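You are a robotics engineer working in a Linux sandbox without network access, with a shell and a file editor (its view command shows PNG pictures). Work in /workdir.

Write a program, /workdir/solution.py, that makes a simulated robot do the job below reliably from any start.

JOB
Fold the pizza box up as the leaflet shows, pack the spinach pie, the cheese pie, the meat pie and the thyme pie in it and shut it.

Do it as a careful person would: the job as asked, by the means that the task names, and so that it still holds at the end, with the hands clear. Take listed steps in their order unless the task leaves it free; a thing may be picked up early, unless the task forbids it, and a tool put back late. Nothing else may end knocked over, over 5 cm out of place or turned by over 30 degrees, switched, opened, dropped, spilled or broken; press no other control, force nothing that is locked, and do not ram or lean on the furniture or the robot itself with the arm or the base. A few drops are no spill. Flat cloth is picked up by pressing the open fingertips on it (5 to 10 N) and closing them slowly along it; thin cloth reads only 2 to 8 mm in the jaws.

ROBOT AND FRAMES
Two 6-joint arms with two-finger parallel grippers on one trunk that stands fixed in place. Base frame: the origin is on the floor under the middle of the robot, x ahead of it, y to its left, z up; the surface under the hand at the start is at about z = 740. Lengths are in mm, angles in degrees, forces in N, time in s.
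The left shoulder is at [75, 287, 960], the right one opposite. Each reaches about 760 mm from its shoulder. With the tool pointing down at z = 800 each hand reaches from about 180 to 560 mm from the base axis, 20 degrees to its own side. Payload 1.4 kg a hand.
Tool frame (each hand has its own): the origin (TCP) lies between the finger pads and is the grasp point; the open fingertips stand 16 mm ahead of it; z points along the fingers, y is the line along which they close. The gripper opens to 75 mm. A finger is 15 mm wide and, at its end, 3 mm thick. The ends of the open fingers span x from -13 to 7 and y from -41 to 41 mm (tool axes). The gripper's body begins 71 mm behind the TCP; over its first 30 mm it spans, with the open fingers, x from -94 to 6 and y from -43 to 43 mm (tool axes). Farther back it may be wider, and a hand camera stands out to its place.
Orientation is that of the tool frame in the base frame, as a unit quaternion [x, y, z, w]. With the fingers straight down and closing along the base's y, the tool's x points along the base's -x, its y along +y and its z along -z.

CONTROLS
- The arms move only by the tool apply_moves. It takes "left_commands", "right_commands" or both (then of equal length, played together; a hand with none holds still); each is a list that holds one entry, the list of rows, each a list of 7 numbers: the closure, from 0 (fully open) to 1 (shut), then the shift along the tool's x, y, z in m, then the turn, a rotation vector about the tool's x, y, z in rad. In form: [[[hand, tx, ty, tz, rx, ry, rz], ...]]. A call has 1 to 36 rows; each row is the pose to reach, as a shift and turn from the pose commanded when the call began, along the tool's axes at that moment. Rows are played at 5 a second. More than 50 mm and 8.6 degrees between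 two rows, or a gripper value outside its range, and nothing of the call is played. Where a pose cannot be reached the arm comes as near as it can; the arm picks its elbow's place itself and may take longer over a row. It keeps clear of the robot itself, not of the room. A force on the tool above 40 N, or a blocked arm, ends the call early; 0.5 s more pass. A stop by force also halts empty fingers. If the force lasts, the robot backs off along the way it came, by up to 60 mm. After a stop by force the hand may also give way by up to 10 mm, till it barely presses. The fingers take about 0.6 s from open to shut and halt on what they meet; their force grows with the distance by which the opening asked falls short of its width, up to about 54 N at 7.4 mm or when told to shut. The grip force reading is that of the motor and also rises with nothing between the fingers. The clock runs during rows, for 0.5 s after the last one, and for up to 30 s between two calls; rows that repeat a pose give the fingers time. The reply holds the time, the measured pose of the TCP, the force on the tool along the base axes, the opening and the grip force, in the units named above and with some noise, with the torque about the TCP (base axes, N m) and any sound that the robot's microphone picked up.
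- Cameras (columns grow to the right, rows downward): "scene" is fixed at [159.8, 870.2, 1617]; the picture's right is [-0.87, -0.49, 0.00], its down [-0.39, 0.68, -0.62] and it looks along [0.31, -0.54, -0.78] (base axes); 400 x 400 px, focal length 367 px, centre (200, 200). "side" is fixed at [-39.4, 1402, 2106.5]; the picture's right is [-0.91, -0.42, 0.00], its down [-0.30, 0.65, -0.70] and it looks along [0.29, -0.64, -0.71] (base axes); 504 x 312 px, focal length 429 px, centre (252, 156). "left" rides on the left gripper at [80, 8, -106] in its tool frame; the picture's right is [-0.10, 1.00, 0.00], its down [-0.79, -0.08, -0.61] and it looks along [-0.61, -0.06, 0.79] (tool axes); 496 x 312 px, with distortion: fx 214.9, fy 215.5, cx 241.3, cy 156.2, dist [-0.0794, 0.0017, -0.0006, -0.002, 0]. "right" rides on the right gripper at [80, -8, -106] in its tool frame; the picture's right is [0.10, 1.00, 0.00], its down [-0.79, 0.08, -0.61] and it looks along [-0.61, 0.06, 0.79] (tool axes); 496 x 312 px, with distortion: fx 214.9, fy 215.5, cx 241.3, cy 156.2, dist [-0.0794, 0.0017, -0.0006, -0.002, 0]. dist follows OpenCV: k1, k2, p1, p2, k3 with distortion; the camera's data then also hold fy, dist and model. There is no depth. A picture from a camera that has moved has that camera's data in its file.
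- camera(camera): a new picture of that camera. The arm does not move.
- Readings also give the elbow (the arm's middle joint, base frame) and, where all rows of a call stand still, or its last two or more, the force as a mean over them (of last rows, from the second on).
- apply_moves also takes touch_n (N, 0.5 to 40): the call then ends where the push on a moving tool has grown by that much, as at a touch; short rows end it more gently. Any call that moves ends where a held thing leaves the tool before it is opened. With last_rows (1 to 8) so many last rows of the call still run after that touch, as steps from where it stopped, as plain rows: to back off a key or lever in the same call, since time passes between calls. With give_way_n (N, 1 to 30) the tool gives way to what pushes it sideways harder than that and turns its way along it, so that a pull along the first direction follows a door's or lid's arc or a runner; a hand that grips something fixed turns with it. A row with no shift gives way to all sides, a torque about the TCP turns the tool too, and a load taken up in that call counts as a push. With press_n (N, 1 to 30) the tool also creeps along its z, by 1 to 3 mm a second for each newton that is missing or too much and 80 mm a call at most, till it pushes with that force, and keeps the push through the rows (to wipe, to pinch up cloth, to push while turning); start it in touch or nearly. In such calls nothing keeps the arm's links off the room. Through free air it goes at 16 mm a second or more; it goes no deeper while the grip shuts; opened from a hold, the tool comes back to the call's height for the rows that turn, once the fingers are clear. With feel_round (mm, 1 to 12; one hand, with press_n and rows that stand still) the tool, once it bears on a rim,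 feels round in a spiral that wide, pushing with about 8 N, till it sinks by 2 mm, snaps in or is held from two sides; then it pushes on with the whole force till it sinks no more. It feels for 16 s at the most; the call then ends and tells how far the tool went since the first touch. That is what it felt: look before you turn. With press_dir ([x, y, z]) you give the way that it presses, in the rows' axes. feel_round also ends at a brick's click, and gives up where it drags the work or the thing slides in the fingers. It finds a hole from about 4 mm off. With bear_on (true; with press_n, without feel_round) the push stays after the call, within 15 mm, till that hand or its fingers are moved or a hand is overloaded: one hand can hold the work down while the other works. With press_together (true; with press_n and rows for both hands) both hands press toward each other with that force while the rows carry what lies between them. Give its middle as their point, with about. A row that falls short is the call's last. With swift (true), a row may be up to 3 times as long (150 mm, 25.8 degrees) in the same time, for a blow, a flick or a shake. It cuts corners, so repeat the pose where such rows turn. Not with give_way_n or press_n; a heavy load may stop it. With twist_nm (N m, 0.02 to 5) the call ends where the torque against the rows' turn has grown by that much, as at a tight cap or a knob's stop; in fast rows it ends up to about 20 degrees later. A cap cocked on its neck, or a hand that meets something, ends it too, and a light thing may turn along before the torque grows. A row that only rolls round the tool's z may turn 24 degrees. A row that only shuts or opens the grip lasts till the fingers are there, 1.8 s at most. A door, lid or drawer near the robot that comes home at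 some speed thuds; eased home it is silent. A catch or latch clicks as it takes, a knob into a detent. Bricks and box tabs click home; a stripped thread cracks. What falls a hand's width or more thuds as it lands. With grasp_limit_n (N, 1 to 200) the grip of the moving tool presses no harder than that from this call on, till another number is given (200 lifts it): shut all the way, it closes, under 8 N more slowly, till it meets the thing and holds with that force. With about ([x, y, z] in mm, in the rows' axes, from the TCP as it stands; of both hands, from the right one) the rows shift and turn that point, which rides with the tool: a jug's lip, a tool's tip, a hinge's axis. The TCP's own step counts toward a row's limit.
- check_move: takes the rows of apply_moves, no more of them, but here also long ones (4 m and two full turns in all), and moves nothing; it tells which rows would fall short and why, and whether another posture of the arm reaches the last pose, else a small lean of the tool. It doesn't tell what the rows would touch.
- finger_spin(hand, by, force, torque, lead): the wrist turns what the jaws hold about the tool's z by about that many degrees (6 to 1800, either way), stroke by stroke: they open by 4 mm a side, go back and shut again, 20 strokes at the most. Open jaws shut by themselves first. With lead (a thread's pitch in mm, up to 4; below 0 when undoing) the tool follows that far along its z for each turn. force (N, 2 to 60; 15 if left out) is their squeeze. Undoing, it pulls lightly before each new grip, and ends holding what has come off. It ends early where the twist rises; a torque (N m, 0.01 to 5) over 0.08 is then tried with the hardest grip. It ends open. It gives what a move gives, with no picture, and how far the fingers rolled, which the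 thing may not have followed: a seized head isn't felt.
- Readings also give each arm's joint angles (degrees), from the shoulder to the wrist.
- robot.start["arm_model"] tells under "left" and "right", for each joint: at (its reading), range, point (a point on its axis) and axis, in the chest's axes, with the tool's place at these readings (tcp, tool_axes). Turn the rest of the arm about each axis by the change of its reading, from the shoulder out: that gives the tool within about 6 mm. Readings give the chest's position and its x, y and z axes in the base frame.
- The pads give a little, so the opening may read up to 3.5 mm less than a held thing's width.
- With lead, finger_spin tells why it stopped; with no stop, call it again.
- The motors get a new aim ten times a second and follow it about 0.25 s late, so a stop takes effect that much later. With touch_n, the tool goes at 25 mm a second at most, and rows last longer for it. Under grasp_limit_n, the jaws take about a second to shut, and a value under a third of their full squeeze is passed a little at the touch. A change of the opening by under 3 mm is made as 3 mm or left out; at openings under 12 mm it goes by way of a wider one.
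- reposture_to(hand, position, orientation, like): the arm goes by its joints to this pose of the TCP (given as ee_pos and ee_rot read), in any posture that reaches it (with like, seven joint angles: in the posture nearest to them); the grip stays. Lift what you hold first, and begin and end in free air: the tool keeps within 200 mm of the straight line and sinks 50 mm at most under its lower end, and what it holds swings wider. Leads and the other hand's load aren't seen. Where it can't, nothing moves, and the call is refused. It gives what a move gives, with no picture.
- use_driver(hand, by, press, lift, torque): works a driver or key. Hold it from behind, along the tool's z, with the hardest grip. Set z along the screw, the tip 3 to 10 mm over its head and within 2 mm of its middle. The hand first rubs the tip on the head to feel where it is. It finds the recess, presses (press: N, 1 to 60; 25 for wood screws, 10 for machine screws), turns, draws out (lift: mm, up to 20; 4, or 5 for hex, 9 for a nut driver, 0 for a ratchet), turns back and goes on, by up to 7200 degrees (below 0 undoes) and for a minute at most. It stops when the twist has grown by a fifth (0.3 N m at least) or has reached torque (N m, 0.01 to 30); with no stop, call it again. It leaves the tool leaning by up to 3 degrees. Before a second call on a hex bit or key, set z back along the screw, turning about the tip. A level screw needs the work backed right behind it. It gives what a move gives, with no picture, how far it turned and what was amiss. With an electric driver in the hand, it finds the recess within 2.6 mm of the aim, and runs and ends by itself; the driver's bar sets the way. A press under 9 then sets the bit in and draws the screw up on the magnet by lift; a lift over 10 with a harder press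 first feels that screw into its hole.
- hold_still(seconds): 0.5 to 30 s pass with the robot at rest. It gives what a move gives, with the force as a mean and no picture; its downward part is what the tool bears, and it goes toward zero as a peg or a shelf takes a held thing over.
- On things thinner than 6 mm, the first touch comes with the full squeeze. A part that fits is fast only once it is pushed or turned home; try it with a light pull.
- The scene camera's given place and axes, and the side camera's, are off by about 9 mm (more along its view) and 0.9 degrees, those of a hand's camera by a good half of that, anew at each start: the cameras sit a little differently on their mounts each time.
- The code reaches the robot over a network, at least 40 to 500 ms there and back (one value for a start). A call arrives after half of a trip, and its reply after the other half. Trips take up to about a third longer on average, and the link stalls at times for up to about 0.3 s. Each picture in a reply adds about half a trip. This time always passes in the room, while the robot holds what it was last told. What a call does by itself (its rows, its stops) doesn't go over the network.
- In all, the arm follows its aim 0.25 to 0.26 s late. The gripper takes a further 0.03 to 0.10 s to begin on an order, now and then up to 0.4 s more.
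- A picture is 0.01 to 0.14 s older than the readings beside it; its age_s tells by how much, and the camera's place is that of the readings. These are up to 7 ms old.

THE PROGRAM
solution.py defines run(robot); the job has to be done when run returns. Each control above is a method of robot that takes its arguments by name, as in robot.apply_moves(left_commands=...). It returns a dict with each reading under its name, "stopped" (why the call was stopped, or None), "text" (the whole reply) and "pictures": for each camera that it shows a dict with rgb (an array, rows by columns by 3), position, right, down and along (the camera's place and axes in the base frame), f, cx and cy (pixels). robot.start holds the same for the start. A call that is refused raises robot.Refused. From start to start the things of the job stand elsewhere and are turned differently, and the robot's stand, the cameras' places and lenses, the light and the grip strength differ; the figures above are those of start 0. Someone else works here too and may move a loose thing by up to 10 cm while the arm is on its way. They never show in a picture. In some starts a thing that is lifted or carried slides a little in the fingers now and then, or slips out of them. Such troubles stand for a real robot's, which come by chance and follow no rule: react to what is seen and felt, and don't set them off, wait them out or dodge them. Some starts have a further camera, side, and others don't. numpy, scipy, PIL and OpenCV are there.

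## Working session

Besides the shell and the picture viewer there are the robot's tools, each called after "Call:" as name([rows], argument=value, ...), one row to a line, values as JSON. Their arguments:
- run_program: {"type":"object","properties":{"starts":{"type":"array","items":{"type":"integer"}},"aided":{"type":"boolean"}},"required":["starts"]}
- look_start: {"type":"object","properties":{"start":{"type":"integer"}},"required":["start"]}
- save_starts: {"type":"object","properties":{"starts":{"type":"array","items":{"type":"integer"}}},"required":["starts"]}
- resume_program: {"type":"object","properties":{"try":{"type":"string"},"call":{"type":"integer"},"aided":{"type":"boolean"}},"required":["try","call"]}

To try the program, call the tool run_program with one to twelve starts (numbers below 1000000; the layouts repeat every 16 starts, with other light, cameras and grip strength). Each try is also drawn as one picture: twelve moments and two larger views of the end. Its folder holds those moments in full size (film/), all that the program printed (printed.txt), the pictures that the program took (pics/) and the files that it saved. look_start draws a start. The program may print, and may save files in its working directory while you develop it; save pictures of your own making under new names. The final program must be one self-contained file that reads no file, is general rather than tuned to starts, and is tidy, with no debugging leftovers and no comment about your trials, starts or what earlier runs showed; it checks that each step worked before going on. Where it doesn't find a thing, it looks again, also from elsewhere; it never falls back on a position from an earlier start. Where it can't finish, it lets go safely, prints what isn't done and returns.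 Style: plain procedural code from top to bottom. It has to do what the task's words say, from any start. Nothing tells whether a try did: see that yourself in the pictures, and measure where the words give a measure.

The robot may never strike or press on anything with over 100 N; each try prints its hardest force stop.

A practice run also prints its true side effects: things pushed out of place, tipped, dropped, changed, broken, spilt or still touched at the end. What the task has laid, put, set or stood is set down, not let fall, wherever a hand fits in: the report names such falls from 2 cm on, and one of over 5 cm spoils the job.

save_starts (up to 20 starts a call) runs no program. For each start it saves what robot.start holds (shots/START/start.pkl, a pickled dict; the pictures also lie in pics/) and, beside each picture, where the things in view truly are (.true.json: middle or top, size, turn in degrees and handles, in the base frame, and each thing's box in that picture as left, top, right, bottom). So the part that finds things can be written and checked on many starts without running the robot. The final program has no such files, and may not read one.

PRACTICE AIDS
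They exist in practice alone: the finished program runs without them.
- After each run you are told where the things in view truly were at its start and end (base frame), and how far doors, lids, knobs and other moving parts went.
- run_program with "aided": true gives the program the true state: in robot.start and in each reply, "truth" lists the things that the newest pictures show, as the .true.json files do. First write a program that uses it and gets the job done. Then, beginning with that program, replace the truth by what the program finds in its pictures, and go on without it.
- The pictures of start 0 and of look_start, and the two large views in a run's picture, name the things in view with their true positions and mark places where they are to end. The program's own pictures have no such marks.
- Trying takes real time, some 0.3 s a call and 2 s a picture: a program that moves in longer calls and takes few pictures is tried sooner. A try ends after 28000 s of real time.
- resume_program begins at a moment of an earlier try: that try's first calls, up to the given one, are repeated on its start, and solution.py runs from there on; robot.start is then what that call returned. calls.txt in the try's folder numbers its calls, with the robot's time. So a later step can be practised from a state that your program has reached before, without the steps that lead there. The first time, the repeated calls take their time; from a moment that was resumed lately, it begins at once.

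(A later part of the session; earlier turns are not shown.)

```bash
cd /workdir; cp -r src bak/src_run71; ls runs | tail -15; wc -l src/*; grep -n "fall short\|Traceback\|Setback\|setback" runs/071_start48/log.txt | head -30
```

```text
068_start48
069_start48
070_start48
071_start48
071_start49
071_start52
071_start53
071_start54
071_start55
071_start57
071_start62
071_start66
071_start72
071_start74
071_start77
    55 src/00_head.py
    74 src/10_arm.py
    98 src/20_box.py
   385 src/30_see.py
   270 src/40_move.py
   832 src/50_steps.py
   319 src/60_pies.py
   151 src/70_job.py
    28 src/75_run.py
    96 src/80_dev.py
  2308 total
45:Could not roll the front wall over: right hand would fall short: row 13, 14, 15, 16 (row 13: the arm would meet the other arm; short by 21.0 mm and 1.0 degrees; no clear posture reaches the last pose from here; it does with the tool turned by [10.0, 10.0, 5.0] degrees about the base axes).
46:FAILED right hand would fall short: row 13, 14, 15, 16 (row 13: the arm would meet the other arm; short by 21.0 mm and 1.0 degrees; no clear posture reaches  ['fold_front', 'hold_box', 'travel', 'play', 'play']
50:Could not roll the front wall over: right hand would fall short: row 13, 14, 15, 16 (row 13: the arm would meet the other arm; short by 7.0 mm and 0.0 degrees; no clear posture reaches the last pose from here; it does with the tool turned by [10.0, 9.0, 5.0] degrees about the base axes).
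51:FAILED right hand would fall short: row 13, 14, 15, 16 (row 13: the arm would meet the other arm; short by 7.0 mm and 0.0 degrees; no clear posture reaches t ['fold_front', 'hold_box', 'travel', 'play', 'play']
56:Could not roll the front wall over: right hand would fall short: row 11, 12, 13 (row 11: the arm would meet the other arm; short by 27.0 mm and 1.0 degrees; no clear posture reaches the last pose from here; it does with the tool turned by [11.0, 9.0, 5.0] degrees about the base axes).
57:FAILED right hand would fall short: row 11, 12, 13 (row 11: the arm would meet the other arm; short by 27.0 mm and 1.0 degrees; no clear posture reaches the  ['fold_front', 'hold_box', 'travel', 'play', 'play']
62:Could not roll the front wall over: right hand would fall short: row 13, 14, 15, 16 (row 13: the arm would meet the other arm; short by 8.0 mm and 0.0 degrees; no clear posture reaches the last pose from here; it does with the tool turned by [10.0, 10.0, 5.0] degrees about the base axes).
63:FAILED right hand would fall short: row 13, 14, 15, 16 (row 13: the arm would meet the other arm; short by 8.0 mm and 0.0 degrees; no clear posture reaches t ['fold_front', 'hold_box', 'travel', 'play', 'play']
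```

```bash
cd /workdir; cat src/70_job.py src/75_run.py
```

```text
# ---------------------------------------------------------------- the job

WALL_PLACE, FAR_WALL_PLACE, FRONT_PLACE = (398, 230, 2), (380, 230, 2), (385, 120, 6)
EARS = ("near back ear", "far back ear", "far front ear", "near front ear")


def find_blank(job):
    """Finds the flat blank, and learns from looking at it how the left arm truly stands."""
    job.x[:3] = 430, 200, 0
    for spot in (None, (430, 250), (400, 450), (480, 50)):
        if spot:
            park(job, "right")
            view_from(job, "left", level(spot, 0), 420)
        views = look(job, "scene", "left") if spot else look(job, "scene")
        place, score = max((find_box(job, view) for view in views), key=lambda found: found[1])
        fit = supposing(job, views, list(zip(range(3), (30, 30, 4), place)))
        if score > 0.4 and fit.share > 0.5:
            break
    else:
        raise Failed("the blank is not to be found")
    job.x, job.P = fit.x, fit.P
    calibrate(job, "left", [(0, 60, 330, 0, 0), (0, 200, 300, 50, 0), (0, -60, 300, -60, 0),
                            (-40, 30, 260, -90, 10), (-40, 30, 260, 90, 10)])
    job.far_limit = placed(panel_frames(job.x[BOX]), EDGE_PANEL, EDGE_POINT)[:, 0].max() + 55


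def make_room(job):
    park(job, "left")
    calibrate(job, "right", [(0, -150, 330, 0, 0), (0, -170, 280, 40, 10)])
    locate_tray(job)
    feel_table_edge(job)
    park(job, "left")
    clear_tray(job)
    park(job, "right")


def raise_sides(job):
    first, second = ("near side", "far side") if job.x[0] >= 400 else ("far side", "near side")
    raise_flap(job, first, 50)
    for name in (second, first):
        raise_flap(job, name, *((84, FAR_WALL_PLACE) if name == "far side" else (68, WALL_PLACE)))


def fold_ears(job):
    shift_box(job, WALL_PLACE)
    survey(job, (0, 200), way=90)
    calibrate(job, "right", [(0, -120, 330, 0, 0), (0, -150, 280, -60, 0), (0, -120, 280, 50, 10), (0, -60, 260, -50, 20)])
    for u, swing, names in ((-62, 0, EARS[:3]), (62, 15, EARS[3:])):
        names = [name for name in names if job.x[CREASE[name]] < 70]
        if names:
            hold = hold_box(job, "right", [(u, -195)], facing_from(job, "right", u, -195) + swing, (34, 25), 16)
            for name in names:
                fold_ear(job, name)
            survey(job, (0, 100), way=0)
            let_go(job, "right", hold)
    park(job, "right")


def check_front(job, hand, way):
    for name, angle in (("front", 89.5), ("top", 84), ("inner", 95), ("near side", 89), ("far side", 89)):
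        loosen(job, CREASE[name], 1, angle)
    survey(job, (0, -60), hand=hand, way=way, guesses=[
        [(CREASE[name], 10, angle) for name, angle in zip(("front", "top", "inner"), angles)]
        for angles in ((5, 3, 3), (50, 3, 3), (50, 55, 45), (50, 30, 85))])
    if job.x[CREASE["front"]] < 80:
        raise Failed("the front wall does not stay rolled over")


def fold_front(job):
    shift_box(job, FRONT_PLACE)
    clamp = clamp_side(job)
    if job.x[CREASE["front"]] < 80:
        latch_front(job, roll_front(job, clamp))
    for v in (-92, -95, -89):
        check_front(job, "right", 90)
        hold = hold_box(job, "right", [(24, v), (40, v)], 81, (8, 16, 24), 28, 56)
        TELL(job, 'ridge', 'right', 'front top inner')
        let_go(job, "right", hold)
        if job.clicks >= 2:
            break
    park(job, "right")
    let_go(job, "left", clamp)
    check_front(job, "left", 0)
    if job.clicks < 2:
        raise Failed("the front wall's tabs do not click home")


def raise_lid_flaps(job):
    survey(job, (0, 250))
    for name, least in (("near wing", 87), ("far wing", 87), ("flap", 81)):
        raise_flap(job, name, least, FRONT_PLACE)


def raise_back_wall(job):
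    shift_box(job, FRONT_PLACE)
    park(job, "left")
    hold = hold_box(job, "right", [(45, 0), (30, 0), (10, 0), (0, -20)], 88, (35, 28), 13)
    raise_back(job)
    let_go(job, "right", hold)
    park(job, "right")
    survey(job, (0, 200), way=0, distance=330, guesses=[[(CREASE["back"], 6, angle)] for angle in (5, 48)])
    if job.x[CREASE["back"]] < 12:
        raise Failed("the back wall does not stay up")


def pack_pies(job):
    park(job, "left")
    for name in PIES:
        pack_pie(job, name)
    park(job, "right")


def shut_box(job):
    survey(job, (0, 200), way=0, distance=330, guesses=LID_GUESSES if job.setbacks else ())
    shut_lid(job, guard_front(job))
    park(job, "right")
    if not look_at_lid(job):
        raise Failed("the lid is not shut")


def check_lid(job):
    if not look_at_lid(job):
        shut_box(job)


def tidy_up(job):
    park(job, "left")
    return_tray(job)
    park(job, "right")


def back_off(job):
    """Lets go of whatever the hands hold, lifts them clear and looks again."""
    for hand in HANDS[::-1]:
        try:
            resume(job, hand)
            p, R = aimed_pose(job, hand)
            if p[2] < TABLE + 130:
                move_jaws(job, hand, min(opening_of(job, hand) + 20, 75), 4)
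                follow(job, hand, [(p + 30 * UP, R, job.grip[hand]), (p + 80 * UP, lean_back(job, hand, p, 12) @ R, job.grip[hand])])
            park(job, hand)
        except (Failed, job.robot.Refused) as trouble:
            print("The %s hand could not draw back: %s." % (hand, trouble))
    unsettle(job, 8, 3)
    observe(job, "scene", "left")


STEPS = [("find the blank", find_blank), ("make room", make_room), ("raise the side walls", raise_sides),
         ("fold the ears in", fold_ears), ("roll the front wall over", fold_front),
         ("raise the lid's wings and flap", raise_lid_flaps), ("raise the back wall", raise_back_wall),
         ("pack the pies", pack_pies), ("shut the lid", shut_box)]


def attempt(job, words, step):
    """Does a step, drawing back and trying anew where it goes wrong. Tells if it got done."""
    for job.setbacks in range(4):
        try:
            step(job)
            DONE(job, words)
            return True
        except (Failed, job.robot.Refused) as trouble:
            print("Could not %s: %s." % (words, str(trouble).splitlines()[0]))
            FAILED(job, trouble)
            back_off(job)
            TELL(job, 'backed off')
    return False


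def run(robot):
    job = begin(robot)
    undone = []
    for words, step in STEPS:
        if undone or not attempt(job, words, step):
            undone.append(words)
    if not attempt(job, "put the tray back", tidy_up):
        undone.append("put the tray back")
    if STEPS[-1][0] not in undone and not attempt(job, "keep the lid shut", check_lid):
        undone.append("keep the lid shut")
    print("Not done: %s." % "; ".join(undone) if undone else "The box is folded, packed and shut.")
```

```bash
cd /workdir; cat src/00_head.py src/10_arm.py src/20_box.py src/40_move.py
```

```text
"""Folds a pizza box from its flat blank, packs four pies into it and shuts it."""
import re
from types import SimpleNamespace

import cv2
import numpy as np
from scipy.spatial.transform import Rotation

TABLE = 740.0
HANDS = ("left", "right")
UP = np.array([0.0, 0.0, 1.0])


class Failed(Exception):
    """A step could not be done."""


# ---------------------------------------------------------------- small geometry

def turn(axis, degrees):
    x, y, z = axis
    c, s = np.cos(np.radians(degrees)), np.sin(np.radians(degrees))
    k = 1 - c
    return np.array([[c + x * x * k, x * y * k - z * s, x * z * k + y * s],
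                     [y * x * k + z * s, c + y * y * k, y * z * k - x * s],
                     [z * x * k - y * s, z * y * k + x * s, c + z * z * k]])


def from_vector(degrees):
    size = np.linalg.norm(degrees)
    return turn(np.asarray(degrees) / size, size) if size > 1e-9 else np.eye(3)


def to_vector(R):
    return np.degrees(Rotation.from_matrix(R).as_rotvec())


def unit(v):
    v = np.asarray(v, float)
    return v / (np.linalg.norm(v, axis=-1, keepdims=True) + 1e-12)


def cross(a, b):
    return np.stack([a[..., 1] * b[..., 2] - a[..., 2] * b[..., 1],
                     a[..., 2] * b[..., 0] - a[..., 0] * b[..., 2],
                     a[..., 0] * b[..., 1] - a[..., 1] * b[..., 0]], -1)


def tool_axes(z, y):
    """The tool's axes with the fingers along z, closing as nearly along y as may be."""
    z = unit(z)
    x = unit(cross(np.asarray(y, float), z))
    return np.array([x, cross(z, x), z]).T


# ---------------------------------------------------------------- the arms

JOINTS = [0, 1, 3, 4, 5, 6]
LINK_MASS = np.array([1.2, 0.8, 0.45, 0.4, 0.7])
# How an arm differs from its readings: joint offsets, joint scale, sag per N m,
# place and lean of its foot, place and lean of its camera.
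OFFSET, SCALE, SAG, FOOT, MOUNT = slice(0, 6), slice(6, 12), slice(12, 16), slice(16, 22), slice(22, 28)
ARM_MEAN = np.r_[np.zeros(12), 0.0, 0.4, 0.6, 0.3, np.zeros(12)]
ARM_SPREAD = np.r_[[2.0] * 3, [3.0] * 3, [1.0] * 6, 0.2, 0.4, 0.6, 0.6, 9, 7, 4, 1, 1.2, 1, 4, 4, 4, 0.5, 0.5, 0.5]
MID_JOINTS = np.array([0, 20, 90, 60, 90, 0])


def make_arm(start, hand):
    model = start["arm_model"][hand]
    chest, axes = np.array(start["chest position"]), np.array(start["chest axes"]).T
    return SimpleNamespace(
        at=np.array(model["at"])[JOINTS], range=np.array(model["range"])[JOINTS],
        points=np.array(model["point"])[JOINTS] @ axes.T + chest,
        axes=unit(np.array(model["axis"])[JOINTS] @ axes.T), tcp=axes @ model["tcp"] + chest,
        R=Rotation.from_matrix(axes @ np.array(model["tool_axes"]).T).as_matrix())


def forward(arm, q):
    """The tool's place and axes, and each joint's place and axis, at these joint angles."""
    R, t = np.eye(3), np.zeros(3)
    points, axes = np.empty((6, 3)), np.empty((6, 3))
    for i in range(6):
        points[i], axes[i] = R @ arm.points[i] + t, R @ arm.axes[i]
        R = R @ turn(arm.axes[i], q[i] - arm.at[i])
        t = points[i] - R @ arm.points[i]
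    return R @ arm.tcp + t, R @ arm.R, points, axes


def weight_torques(p, R, points, axes):
    centres = np.vstack([(points[1:4] + points[2:5]) / 2, points[5], p + R @ [-40, 0, -80]])
    arms = [LINK_MASS[j - 1:] @ (centres[j - 1:] - points[j]) for j in range(1, 5)]
    return 9.81e-3 * (cross(np.array(arms), -UP) * axes[1:5]).sum(1)


def true_forward(arm, errors, q):
    """Where the tool truly is when the joints read q."""
    sag = np.r_[0, errors[SAG] * weight_torques(*forward(arm, q)), 0]
    p, R, points, axes = forward(arm, q + errors[OFFSET] + errors[SCALE] * (q - MID_JOINTS) / 100 + sag)
    lean, foot = from_vector(errors[FOOT][3:]), arm.points[0]
    shift = foot + errors[FOOT][:3] - lean @ foot
    return lean @ p + shift, lean @ R, points @ lean.T + shift, axes @ lean.T


def error_effects(arm, errors, q, point):
    """Shift (mm) and turn (degrees) of a point on the tool for a unit of each of the arm's errors."""
    p, R, points, axes = true_forward(arm, errors, q)
    joint = np.vstack([np.radians(cross(axes, point - points)).T, axes.T])
    foot = np.eye(6)
    foot[:3, 3:] = np.radians(cross(np.eye(3), point - arm.points[0])).T
    return np.hstack([joint, joint * (q - MID_JOINTS) / 100, joint[:, 1:5] * weight_torques(p, R, points, axes),
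                      foot, np.zeros((6, 6))])


def inverse(arm, errors, p, R, q):
    """Joint readings that bring the tool truly to a pose, and how far they fall short of it."""
    for _ in range(40):
        now, axes_now, points, axes = true_forward(arm, errors, q)
        miss = np.r_[p - now, 3.5 * to_vector(R @ axes_now.T)]
        if np.linalg.norm(miss) < 0.1:
            break
        J = np.vstack([np.radians(cross(axes, now - points)).T, 3.5 * axes.T])
        step = np.linalg.solve(J.T @ J + 0.005 * np.eye(6), J.T @ miss)
        moved = np.clip(q + step * min(1, 25 / np.abs(step).max()), arm.range[:, 0] + 1, arm.range[:, 1] - 1)
        if np.abs(moved - q).max() < 0.005:
            break
        q = moved
    return q, np.linalg.norm(miss)


# ---------------------------------------------------------------- the blank
# Flat, in mm from the middle of its bottom: u across it, v along it toward the lid.

HALF_CARD = 1.5


def mirrored(points):
    return [(-u, v) for u, v in points[::-1]]


def symmetric(points):
    return points + mirrored(points)


SIDE = [(96.5, -98.3), (149.7, -98.3), (149.7, 98.3), (96.5, 98.3)]
BACK_EAR = [(98.8, 98.3), (147.9, 98.3), (147.9, 137.5), (138.3, 159), (98.8, 159)]
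FRONT_EAR = [(u, -v) for u, v in BACK_EAR[::-1]]
WING = [(91.9, 163), (103, 167.6), (116.6, 180.4), (126.6, 195.6), (135, 212.6), (135, 326), (91.9, 341.6)]
INNER = [(36, -213.5), (38, -216.5), (68, -216.5), (70, -213.5), (90.6, -213.5), (93.4, -161.5)]
# Each panel: what it hangs on, a point of its crease, the crease's axis, its outline.
PANELS = {
    "bottom": (None, None, None, symmetric([(96.5, -101.6), (96.5, 101.6)])),
    "far side": ("bottom", (96.5, 0), (0, -1), SIDE),
    "near side": ("bottom", (-96.5, 0), (0, 1), mirrored(SIDE)),
    "far front ear": ("far side", (123, -98.3), (-1, 0), FRONT_EAR),
    "near front ear": ("near side", (-123, -98.3), (-1, 0), mirrored(FRONT_EAR)),
    "far back ear": ("far side", (123, 98.3), (1, 0), BACK_EAR),
    "near back ear": ("near side", (-123, 98.3), (1, 0), mirrored(BACK_EAR)),
    "front": ("bottom", (0, -101.6), (-1, 0), symmetric([(96, -154.8), (96, -101.6)])),
    "top": ("front", (0, -154.8), (-1, 0), symmetric([(93.4, -161.5), (93.4, -154.8)])),
    "inner": ("top", (0, -161.5), (-1, 0), symmetric(INNER)),
    "back": ("bottom", (0, 101.6), (1, 0), symmetric([(95.5, 101.6), (95.5, 154.6)])),
    "lid": ("back", (0, 154.6), (1, 0), symmetric([(91.9, 154.6), (91.9, 348.2)])),
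    "far wing": ("lid", (91.9, 270), (0, -1), WING),
    "near wing": ("lid", (-91.9, 270), (0, 1), mirrored(WING)),
    "flap": ("lid", (0, 348.2), (1, 0), symmetric([(85.7, 348.2), (74.4, 392.5)])),
}
NAMES = list(PANELS)
OUTLINES = [np.array(panel[3], float) for panel in PANELS.values()]
# The box's state: x, y and heading of its bottom, then the angle of each crease.
CREASE = {name: 2 + k for k, name in enumerate(NAMES) if k}


def hangs_on(name, other):
    return name is not None and (name == other or hangs_on(PANELS[name][0], other))


CARRIES = np.array([[hangs_on(name, other) for other in NAMES[1:]] for name in NAMES], float)


def panel_frames(box):
    """For each panel the turn and shift that take it from the flat blank to its place."""
    R, t = np.empty((len(NAMES), 3, 3)), np.empty((len(NAMES), 3))
    R[0], t[0] = turn(UP, box[2]), (box[0], box[1], TABLE + HALF_CARD)
    for name, index in CREASE.items():
        parent, point, axis, _ = PANELS[name]
        k, j, point = index - 2, NAMES.index(parent), np.array([*point, 0.0])
        R[k] = R[j] @ turn((*axis, 0), box[index])
        t[k] = t[j] + R[j] @ point - R[k] @ point
    return R, t


def placed(frames, panel, local):
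    return np.einsum("nij,nj->ni", frames[0][panel], local) + frames[1][panel]


def within(outline, points):
    a, b = outline[:, None], np.roll(outline, -1, 0)[:, None]
    spans = (a[..., 1] > points[:, 1]) != (b[..., 1] > points[:, 1])
    x = a[..., 0] + (points[:, 1] - a[..., 1]) * (b[..., 0] - a[..., 0]) / (b[..., 1] - a[..., 1] + 1e-12)
    return (spans & (points[:, 0] < x)).sum(0) % 2 == 1


def first_card(frames, eye, points):
    """On each ray from the eye through a point: how far (1 at the point) the first card lies, and which."""
    nearest, which = np.full(len(points), np.inf), np.full(len(points), -1)
    for k, outline in enumerate(OUTLINES):
        origin, rays = (eye - frames[1][k]) @ frames[0][k], (points - eye) @ frames[0][k]
        for face in (-HALF_CARD, HALF_CARD):
            far = (face - origin[2]) / (rays[:, 2] + 1e-12)
            met = (far > 0) & (far < nearest) & within(outline, origin[:2] + far[:, None] * rays[:, :2])
            nearest[met], which[met] = far[met], k
    return nearest, which


def edge_points(spacing):
    rows = []
    for k, outline in enumerate(OUTLINES):
        for a, b in zip(outline, np.roll(outline, -1, 0)):
            count = int(np.linalg.norm(b - a) / spacing)
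            rows += [(k, *(a + (b - a) * (i + 0.5) / count), 0, *unit(b - a), 0) for i in range(count)]
    rows = np.array(rows)
    return rows[:, 0].astype(int), rows[:, 1:4], rows[:, 4:7]


EDGE_PANEL, EDGE_POINT, EDGE_WAY = edge_points(5.0)


# ---------------------------------------------------------------- moving
# Poses are true ones; the estimate of the arm's errors turns them into commands.

TIP = np.array([2.0, 0.0, 16.0])
STIFFNESS = np.array([160.0, 80.0, 80.0, 12.0, 10.5, 11.0])
TRUNK = (np.array([-150.0, -430.0, 800.0]), np.array([152.0, 430.0, 850.0]))
TRAY_BLOCK = np.array([87.0, 97.0, 24.0])


def begin(robot):
    start = robot.start
    job = SimpleNamespace(robot=robot, arm={hand: make_arm(start, hand) for hand in HANDS},
                          q={}, aim={}, told={}, grip={}, clicks=0, setbacks=0, tray=None, tray_home=None, tray_touched=False, packed={})
    job.x = np.r_[np.zeros(17), ARM_MEAN, ARM_MEAN, np.zeros(12)]
    job.P = np.diag(np.r_[30, 30, 4, [0.2] * 14, ARM_SPREAD, ARM_SPREAD, FIXED_SPREAD, FIXED_SPREAD] ** 2)
    note(job, start)
    for hand in HANDS:
        resume(job, hand)
        job.grip[hand] = start[hand + "_opening"]
    return job


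def note(job, reply):
    job.reading = reply
    for hand in HANDS:
        q = np.array(reply[hand + "_joint angles"])[JOINTS]
        p, R, points, axes = forward(job.arm[hand], q)
        J = np.radians(cross(axes, p - points)).T
        job.q[hand] = q + J.T @ np.linalg.solve(J @ J.T + 4 * np.eye(3), reply[hand + "_ee_pos"] - p)


def listen(job, reply):
    job.clicks += sum(line.count("click") for line in reply["text"].splitlines() if line.startswith("heard"))
    return reply


def resume(job, hand):
    """Takes the pose that the arm has for the one commanded, as at the start or after a stop."""
    job.aim[hand] = job.q[hand].copy()
    job.told[hand] = forward(job.arm[hand], job.q[hand])[:2]


def pose(job, hand):
    return true_forward(job.arm[hand], job.x[PART[hand]], job.q[hand])[:2]


def aimed_pose(job, hand):
    return true_forward(job.arm[hand], job.x[PART[hand]], job.aim[hand])[:2]


def opening_of(job, hand):
    return job.reading[hand + "_opening"]


def force_on(job, hand):
    return np.array(job.reading.get(hand + "_mean force", job.reading[hand + "_wrist_force"]))


def solve(job, hand, p, R, q=None, within=1.0):
    """The joint readings for a pose, or None if it is out of reach."""
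    q, miss = inverse(job.arm[hand], job.x[PART[hand]], p, R, job.aim[hand] if q is None else q)
    return q if miss < within else None


def hand_points(opening):
    """Points on the hand behind its fingertips, in tool axes."""
    points = [(x, y, z) for x in (6, -44, -94) for y in (-43, 0, 43) for z in (-71, -101)]
    points += [(x, side * (opening / 2 + out), -60) for side in (-1, 1) for x, out in ((6, 20), (-35, 15), (-72, 8))]
    points += [(92, y, z) for y in (-22, 22) for z in (-92, -122)] + [(45, 0, -112)]
    points += [(-44 + 40 * np.cos(a), 40 * np.sin(a), z) for a in np.arange(6) * np.pi / 3 for z in (-140, -190)]
    return np.array(points)


def from_block(points, low, high):
    return np.linalg.norm(np.maximum(np.maximum(low - points, points - high), 0), axis=-1).min()


def from_capsule(points, a, b, radius):
    share = np.clip((points - a) @ (b - a) / ((b - a) @ (b - a)), 0, 1)
    return np.linalg.norm(points - a - share[:, None] * (b - a), axis=1).min() - radius


def from_card(frames, points):
    return min(from_block((points - t) @ R, (*outline.min(0), -HALF_CARD), (*outline.max(0), HALF_CARD))
               for R, t, outline in zip(*frames, OUTLINES))


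def from_tray(place, points):
    return from_block((points - (*place[:2], TABLE)) @ turn(UP, place[2]), -TRAY_BLOCK, TRAY_BLOCK)


def clearance(job, hand, q, opening, frames, tips=False):
    """The room (mm) left between a hand and the robot, the table, the tray and the box."""
    p, R, joints, _ = true_forward(job.arm[hand], job.x[PART[hand]], q)
    points = hand_points(opening)
    if tips:
        points = np.vstack([points, [(x, y * opening / 2, z) for x, z in ((2, 16), (-25, -15)) for y in (-1, 1)]])
    points = points @ R.T + p
    other = HANDS[hand == "left"]
    room = [from_block(points, *TRUNK) - 25, from_block(joints[3:5], *TRUNK) - 70, points[:, 2].min() - TABLE - 8,
            from_capsule(points, joints[0] - 70 * UP, joints[1], 96), from_capsule(points, joints[1], joints[2], 55),
            from_card(frames, points) - 6]
    room += [from_capsule(points, a, b, radius + 20) for a, b, radius in arm_capsules(job, other, job.q[other])]
    if job.tray is not None:
        room.append(from_tray(job.tray, points) - 8)
    return min(room)


def ease(job, hand, poses):
    """How much room and joint travel is left over a list of (place, axes, opening); below 0 it can't be done."""
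    q, least, limits, frames = MID_JOINTS * 1.0, np.inf, job.arm[hand].range, panel_frames(job.x[BOX])
    for p, R, opening in poses:
        q = solve(job, hand, p, R, q)
        if q is None:
            return -np.inf
        travel_left = min((q - limits[:, 0]).min() - 3, (limits[:, 1] - q).min() - 3, (q[2] - 25) / 2, 158 - q[2])
        least = min(least, 2 * travel_left, clearance(job, hand, q, opening, frames))
        if least < 0:
            break
    return least


def choose(job, hand, styles, poses_of, enough=20):
    """The first of the styles whose poses leave enough room, else the roomiest that can be done, else None."""
    best, most = None, 0
    for style in styles:
        room = ease(job, hand, poses_of(style))
        if room >= enough:
            return style
        if room >= most:
            best, most = style, room
    return best


def downward(job, hand, point, lean, roll):
    """Tool axes with the fingers leaning out from the arm's foot toward a point, rolled about their length."""
    away = point - job.arm[hand].points[0]
    return turn(UP, np.degrees(np.arctan2(away[1], away[0]))) @ turn((0, 1, 0), -lean) @ turn(UP, roll) \
        @ np.diag([-1.0, 1.0, -1.0])


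def play(job, hand, steps, sliding=False, **options):
    """Plays a list of (joint readings, opening) as rows. Gives why it was stopped, or None.
    With sliding, card is meant to slide between the jaws, and the rows go on after a stop for that."""
    steps = list(steps)
    while steps:
        (p0, R0), rows = job.told[hand], []
        for q, opening in steps[:36]:
            p, R = forward(job.arm[hand], q)[:2]
            rows.append([float(np.clip(1 - opening / 75, 0, 1)), *((p - p0) @ R0 / 1000).tolist(),
                         *np.radians(to_vector(R0.T @ R)).tolist()])
            if np.linalg.norm(rows[-1][4:]) > 2.5:
                break
        commands = {hand + "_commands": [rows]}
        verdict = listen(job, job.robot.check_move(**commands))["text"]
        if "fall short" in verdict:
            raise Failed(verdict)
        reply = job.robot.apply_moves(**commands, **options)
        note(job, reply)
        listen(job, reply)
        job.told[hand], job.aim[hand], job.grip[hand] = (p, R), q, opening
        done = len(rows)
        if reply["stopped"]:
            for each in HANDS:
                resume(job, each)
            row = re.search(r"row (\d+).*left the tool", reply["stopped"])
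            if not (sliding and row):
                return reply["stopped"]
            done = min(int(row[1]), done) - 1
            steps[done:done + 1] = [(q, steps[done][1]) for q in joint_steps(job.arm[hand], job.aim[hand], steps[done][0])]
        steps = steps[done:]
    return None


def follow(job, hand, way, speed=10.0, spin=4.0, rest=1, **options):
    """Goes along straight lines through the poses of way, each (place, axes, opening)."""
    q, (p0, R0), steps = job.aim[hand], aimed_pose(job, hand), []
    for p, R, opening in way:
        swing = to_vector(R @ R0.T)
        count = int(max(np.linalg.norm(p - p0) / speed, np.linalg.norm(swing) / spin)) + 1
        for share in np.arange(1, count + 1) / count:
            q = solve(job, hand, p0 + share * (p - p0), from_vector(share * swing) @ R0, q, 4)
            if q is None:
                raise Failed("a pose is out of the %s arm's reach" % hand)
            steps.append((q, opening))
        p0, R0 = p, R
    return play(job, hand, steps + steps[-1:] * rest, **options)


def joint_steps(arm, q0, q):
    poses = [forward(arm, q0 + share * (q - q0))[:2] for share in np.linspace(0, 1, 11)]
    pace = max(max(np.linalg.norm(b[0] - a[0]) / 38, np.linalg.norm(to_vector(b[1] @ a[1].T)) / 7.5)
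               for a, b in zip(poses, poses[1:]))
    count = int(10 * pace) + 1
    return [q0 + (q - q0) * (i + 1) / count for i in range(count)]


def lean_back(job, hand, point, degrees):
    """The turn that leans a hand at this point back toward its arm's foot, which lengthens its reach."""
    return turn(unit(cross(point - job.arm[hand].points[0], UP)), degrees)


def travel(job, hand, p, R, opening):
    """Goes by the joints through free air, as high and as far out as it must."""
    if np.abs(job.aim[hand] - job.q[hand]).max() > 2:
        resume(job, hand)
    goals = (solve(job, hand, p, lean_back(job, hand, p, lean) @ R, MID_JOINTS * 1.0) for lean in (0, 6, 12, 18))
    q0, q = job.aim[hand], next((goal for goal in goals if goal is not None), None)
    if q is None:
        raise Failed("a pose is out of the %s arm's reach" % hand)
    frames, wide = panel_frames(job.x[BOX]), max(opening, job.grip[hand])
    needed = min(15, *(clearance(job, hand, end, wide, frames, True) - 3 for end in (q0, q)))
    paths = []
    for rise, out in ((0, 0), (6, 0), (12, 0), (4, 15), (20, 0), (12, 15), (8, 30), (30, 0), (20, 30), (42, 0)):
        lift = np.array([0, 0.6 * out - rise, -out, 0.6 * rise + 0.4 * out, 0, 0])
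        stops = np.clip([q0, q0 + lift, q + lift, q] if rise else [q0, q], *(job.arm[hand].range + (1, -1)).T)
        path = [step for a, b in zip(stops, stops[1:]) for step in joint_steps(job.arm[hand], a, b)]
        paths.append((min(clearance(job, hand, step, wide, frames, True) for step in path), path))
        if paths[-1][0] >= needed:
            break
    room, path = max(paths, key=lambda option: option[0])
    if room < min(needed, 0) - 5:
        raise Failed("the %s hand has no free way" % hand)
    if play(job, hand, [(step, opening) for step in path + path[-1:] * 2]):
        raise Failed("the %s hand was stopped on its way" % hand)


def bearing(job, hand, p, R, force, point):
    """The pose to command so that the soft arm rests at (p, R) and pushes with this force at the point."""
    q = solve(job, hand, p, R, within=4)
    if q is None:
        raise Failed("a pose is out of the %s arm's reach" % hand)
    arm, errors = job.arm[hand], job.x[PART[hand]]
    points, axes = true_forward(arm, errors, q)[2:]
    give = np.degrees(cross(axes, point - points) @ force / 1000 / STIFFNESS)
    return true_forward(arm, errors, q + give * min(1, 21 / (np.abs(give).max() + 1e-9)))[:2]


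def pressing(job, hand, p, R, newtons, point):
    """As bearing, for a push down that spares the soft wrist as far as friction allows."""
    line = point - (p + R @ (-44, 0, -190))
    slant = line[:2] / -line[2]
    slant *= min(1, 0.2 / (np.linalg.norm(slant) + 1e-9))
    return bearing(job, hand, p, R, newtons * np.r_[slant, -1], point)


def settle(job, hand, p, R, opening, tries=2, within=1.0):
    """Takes out what the joints' friction leaves between the tool and a pose."""
    for _ in range(tries):
        now, axes = pose(job, hand)
        if np.linalg.norm(now - p) < within and np.linalg.norm(to_vector(R @ axes.T)) < 0.6 * within:
            break
        aim, aim_axes = aimed_pose(job, hand)
        follow(job, hand, [(aim + p - now, R @ axes.T @ aim_axes, opening)])


def nudge(job, hand, step, **options):
    """Shifts the commanded pose slowly, keeping whatever it makes up for."""
    p, R = aimed_pose(job, hand)
    return follow(job, hand, [(p + step, R, job.grip[hand])], speed=4, **options)


def move_jaws(job, hand, opening, rest, **options):
    return follow(job, hand, [(*aimed_pose(job, hand), opening)], rest=rest, **options)


def look(job, *cameras):
    return [make_view(job, camera, listen(job, job.robot.camera(camera=camera))["pictures"][camera]) for camera in cameras]
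```

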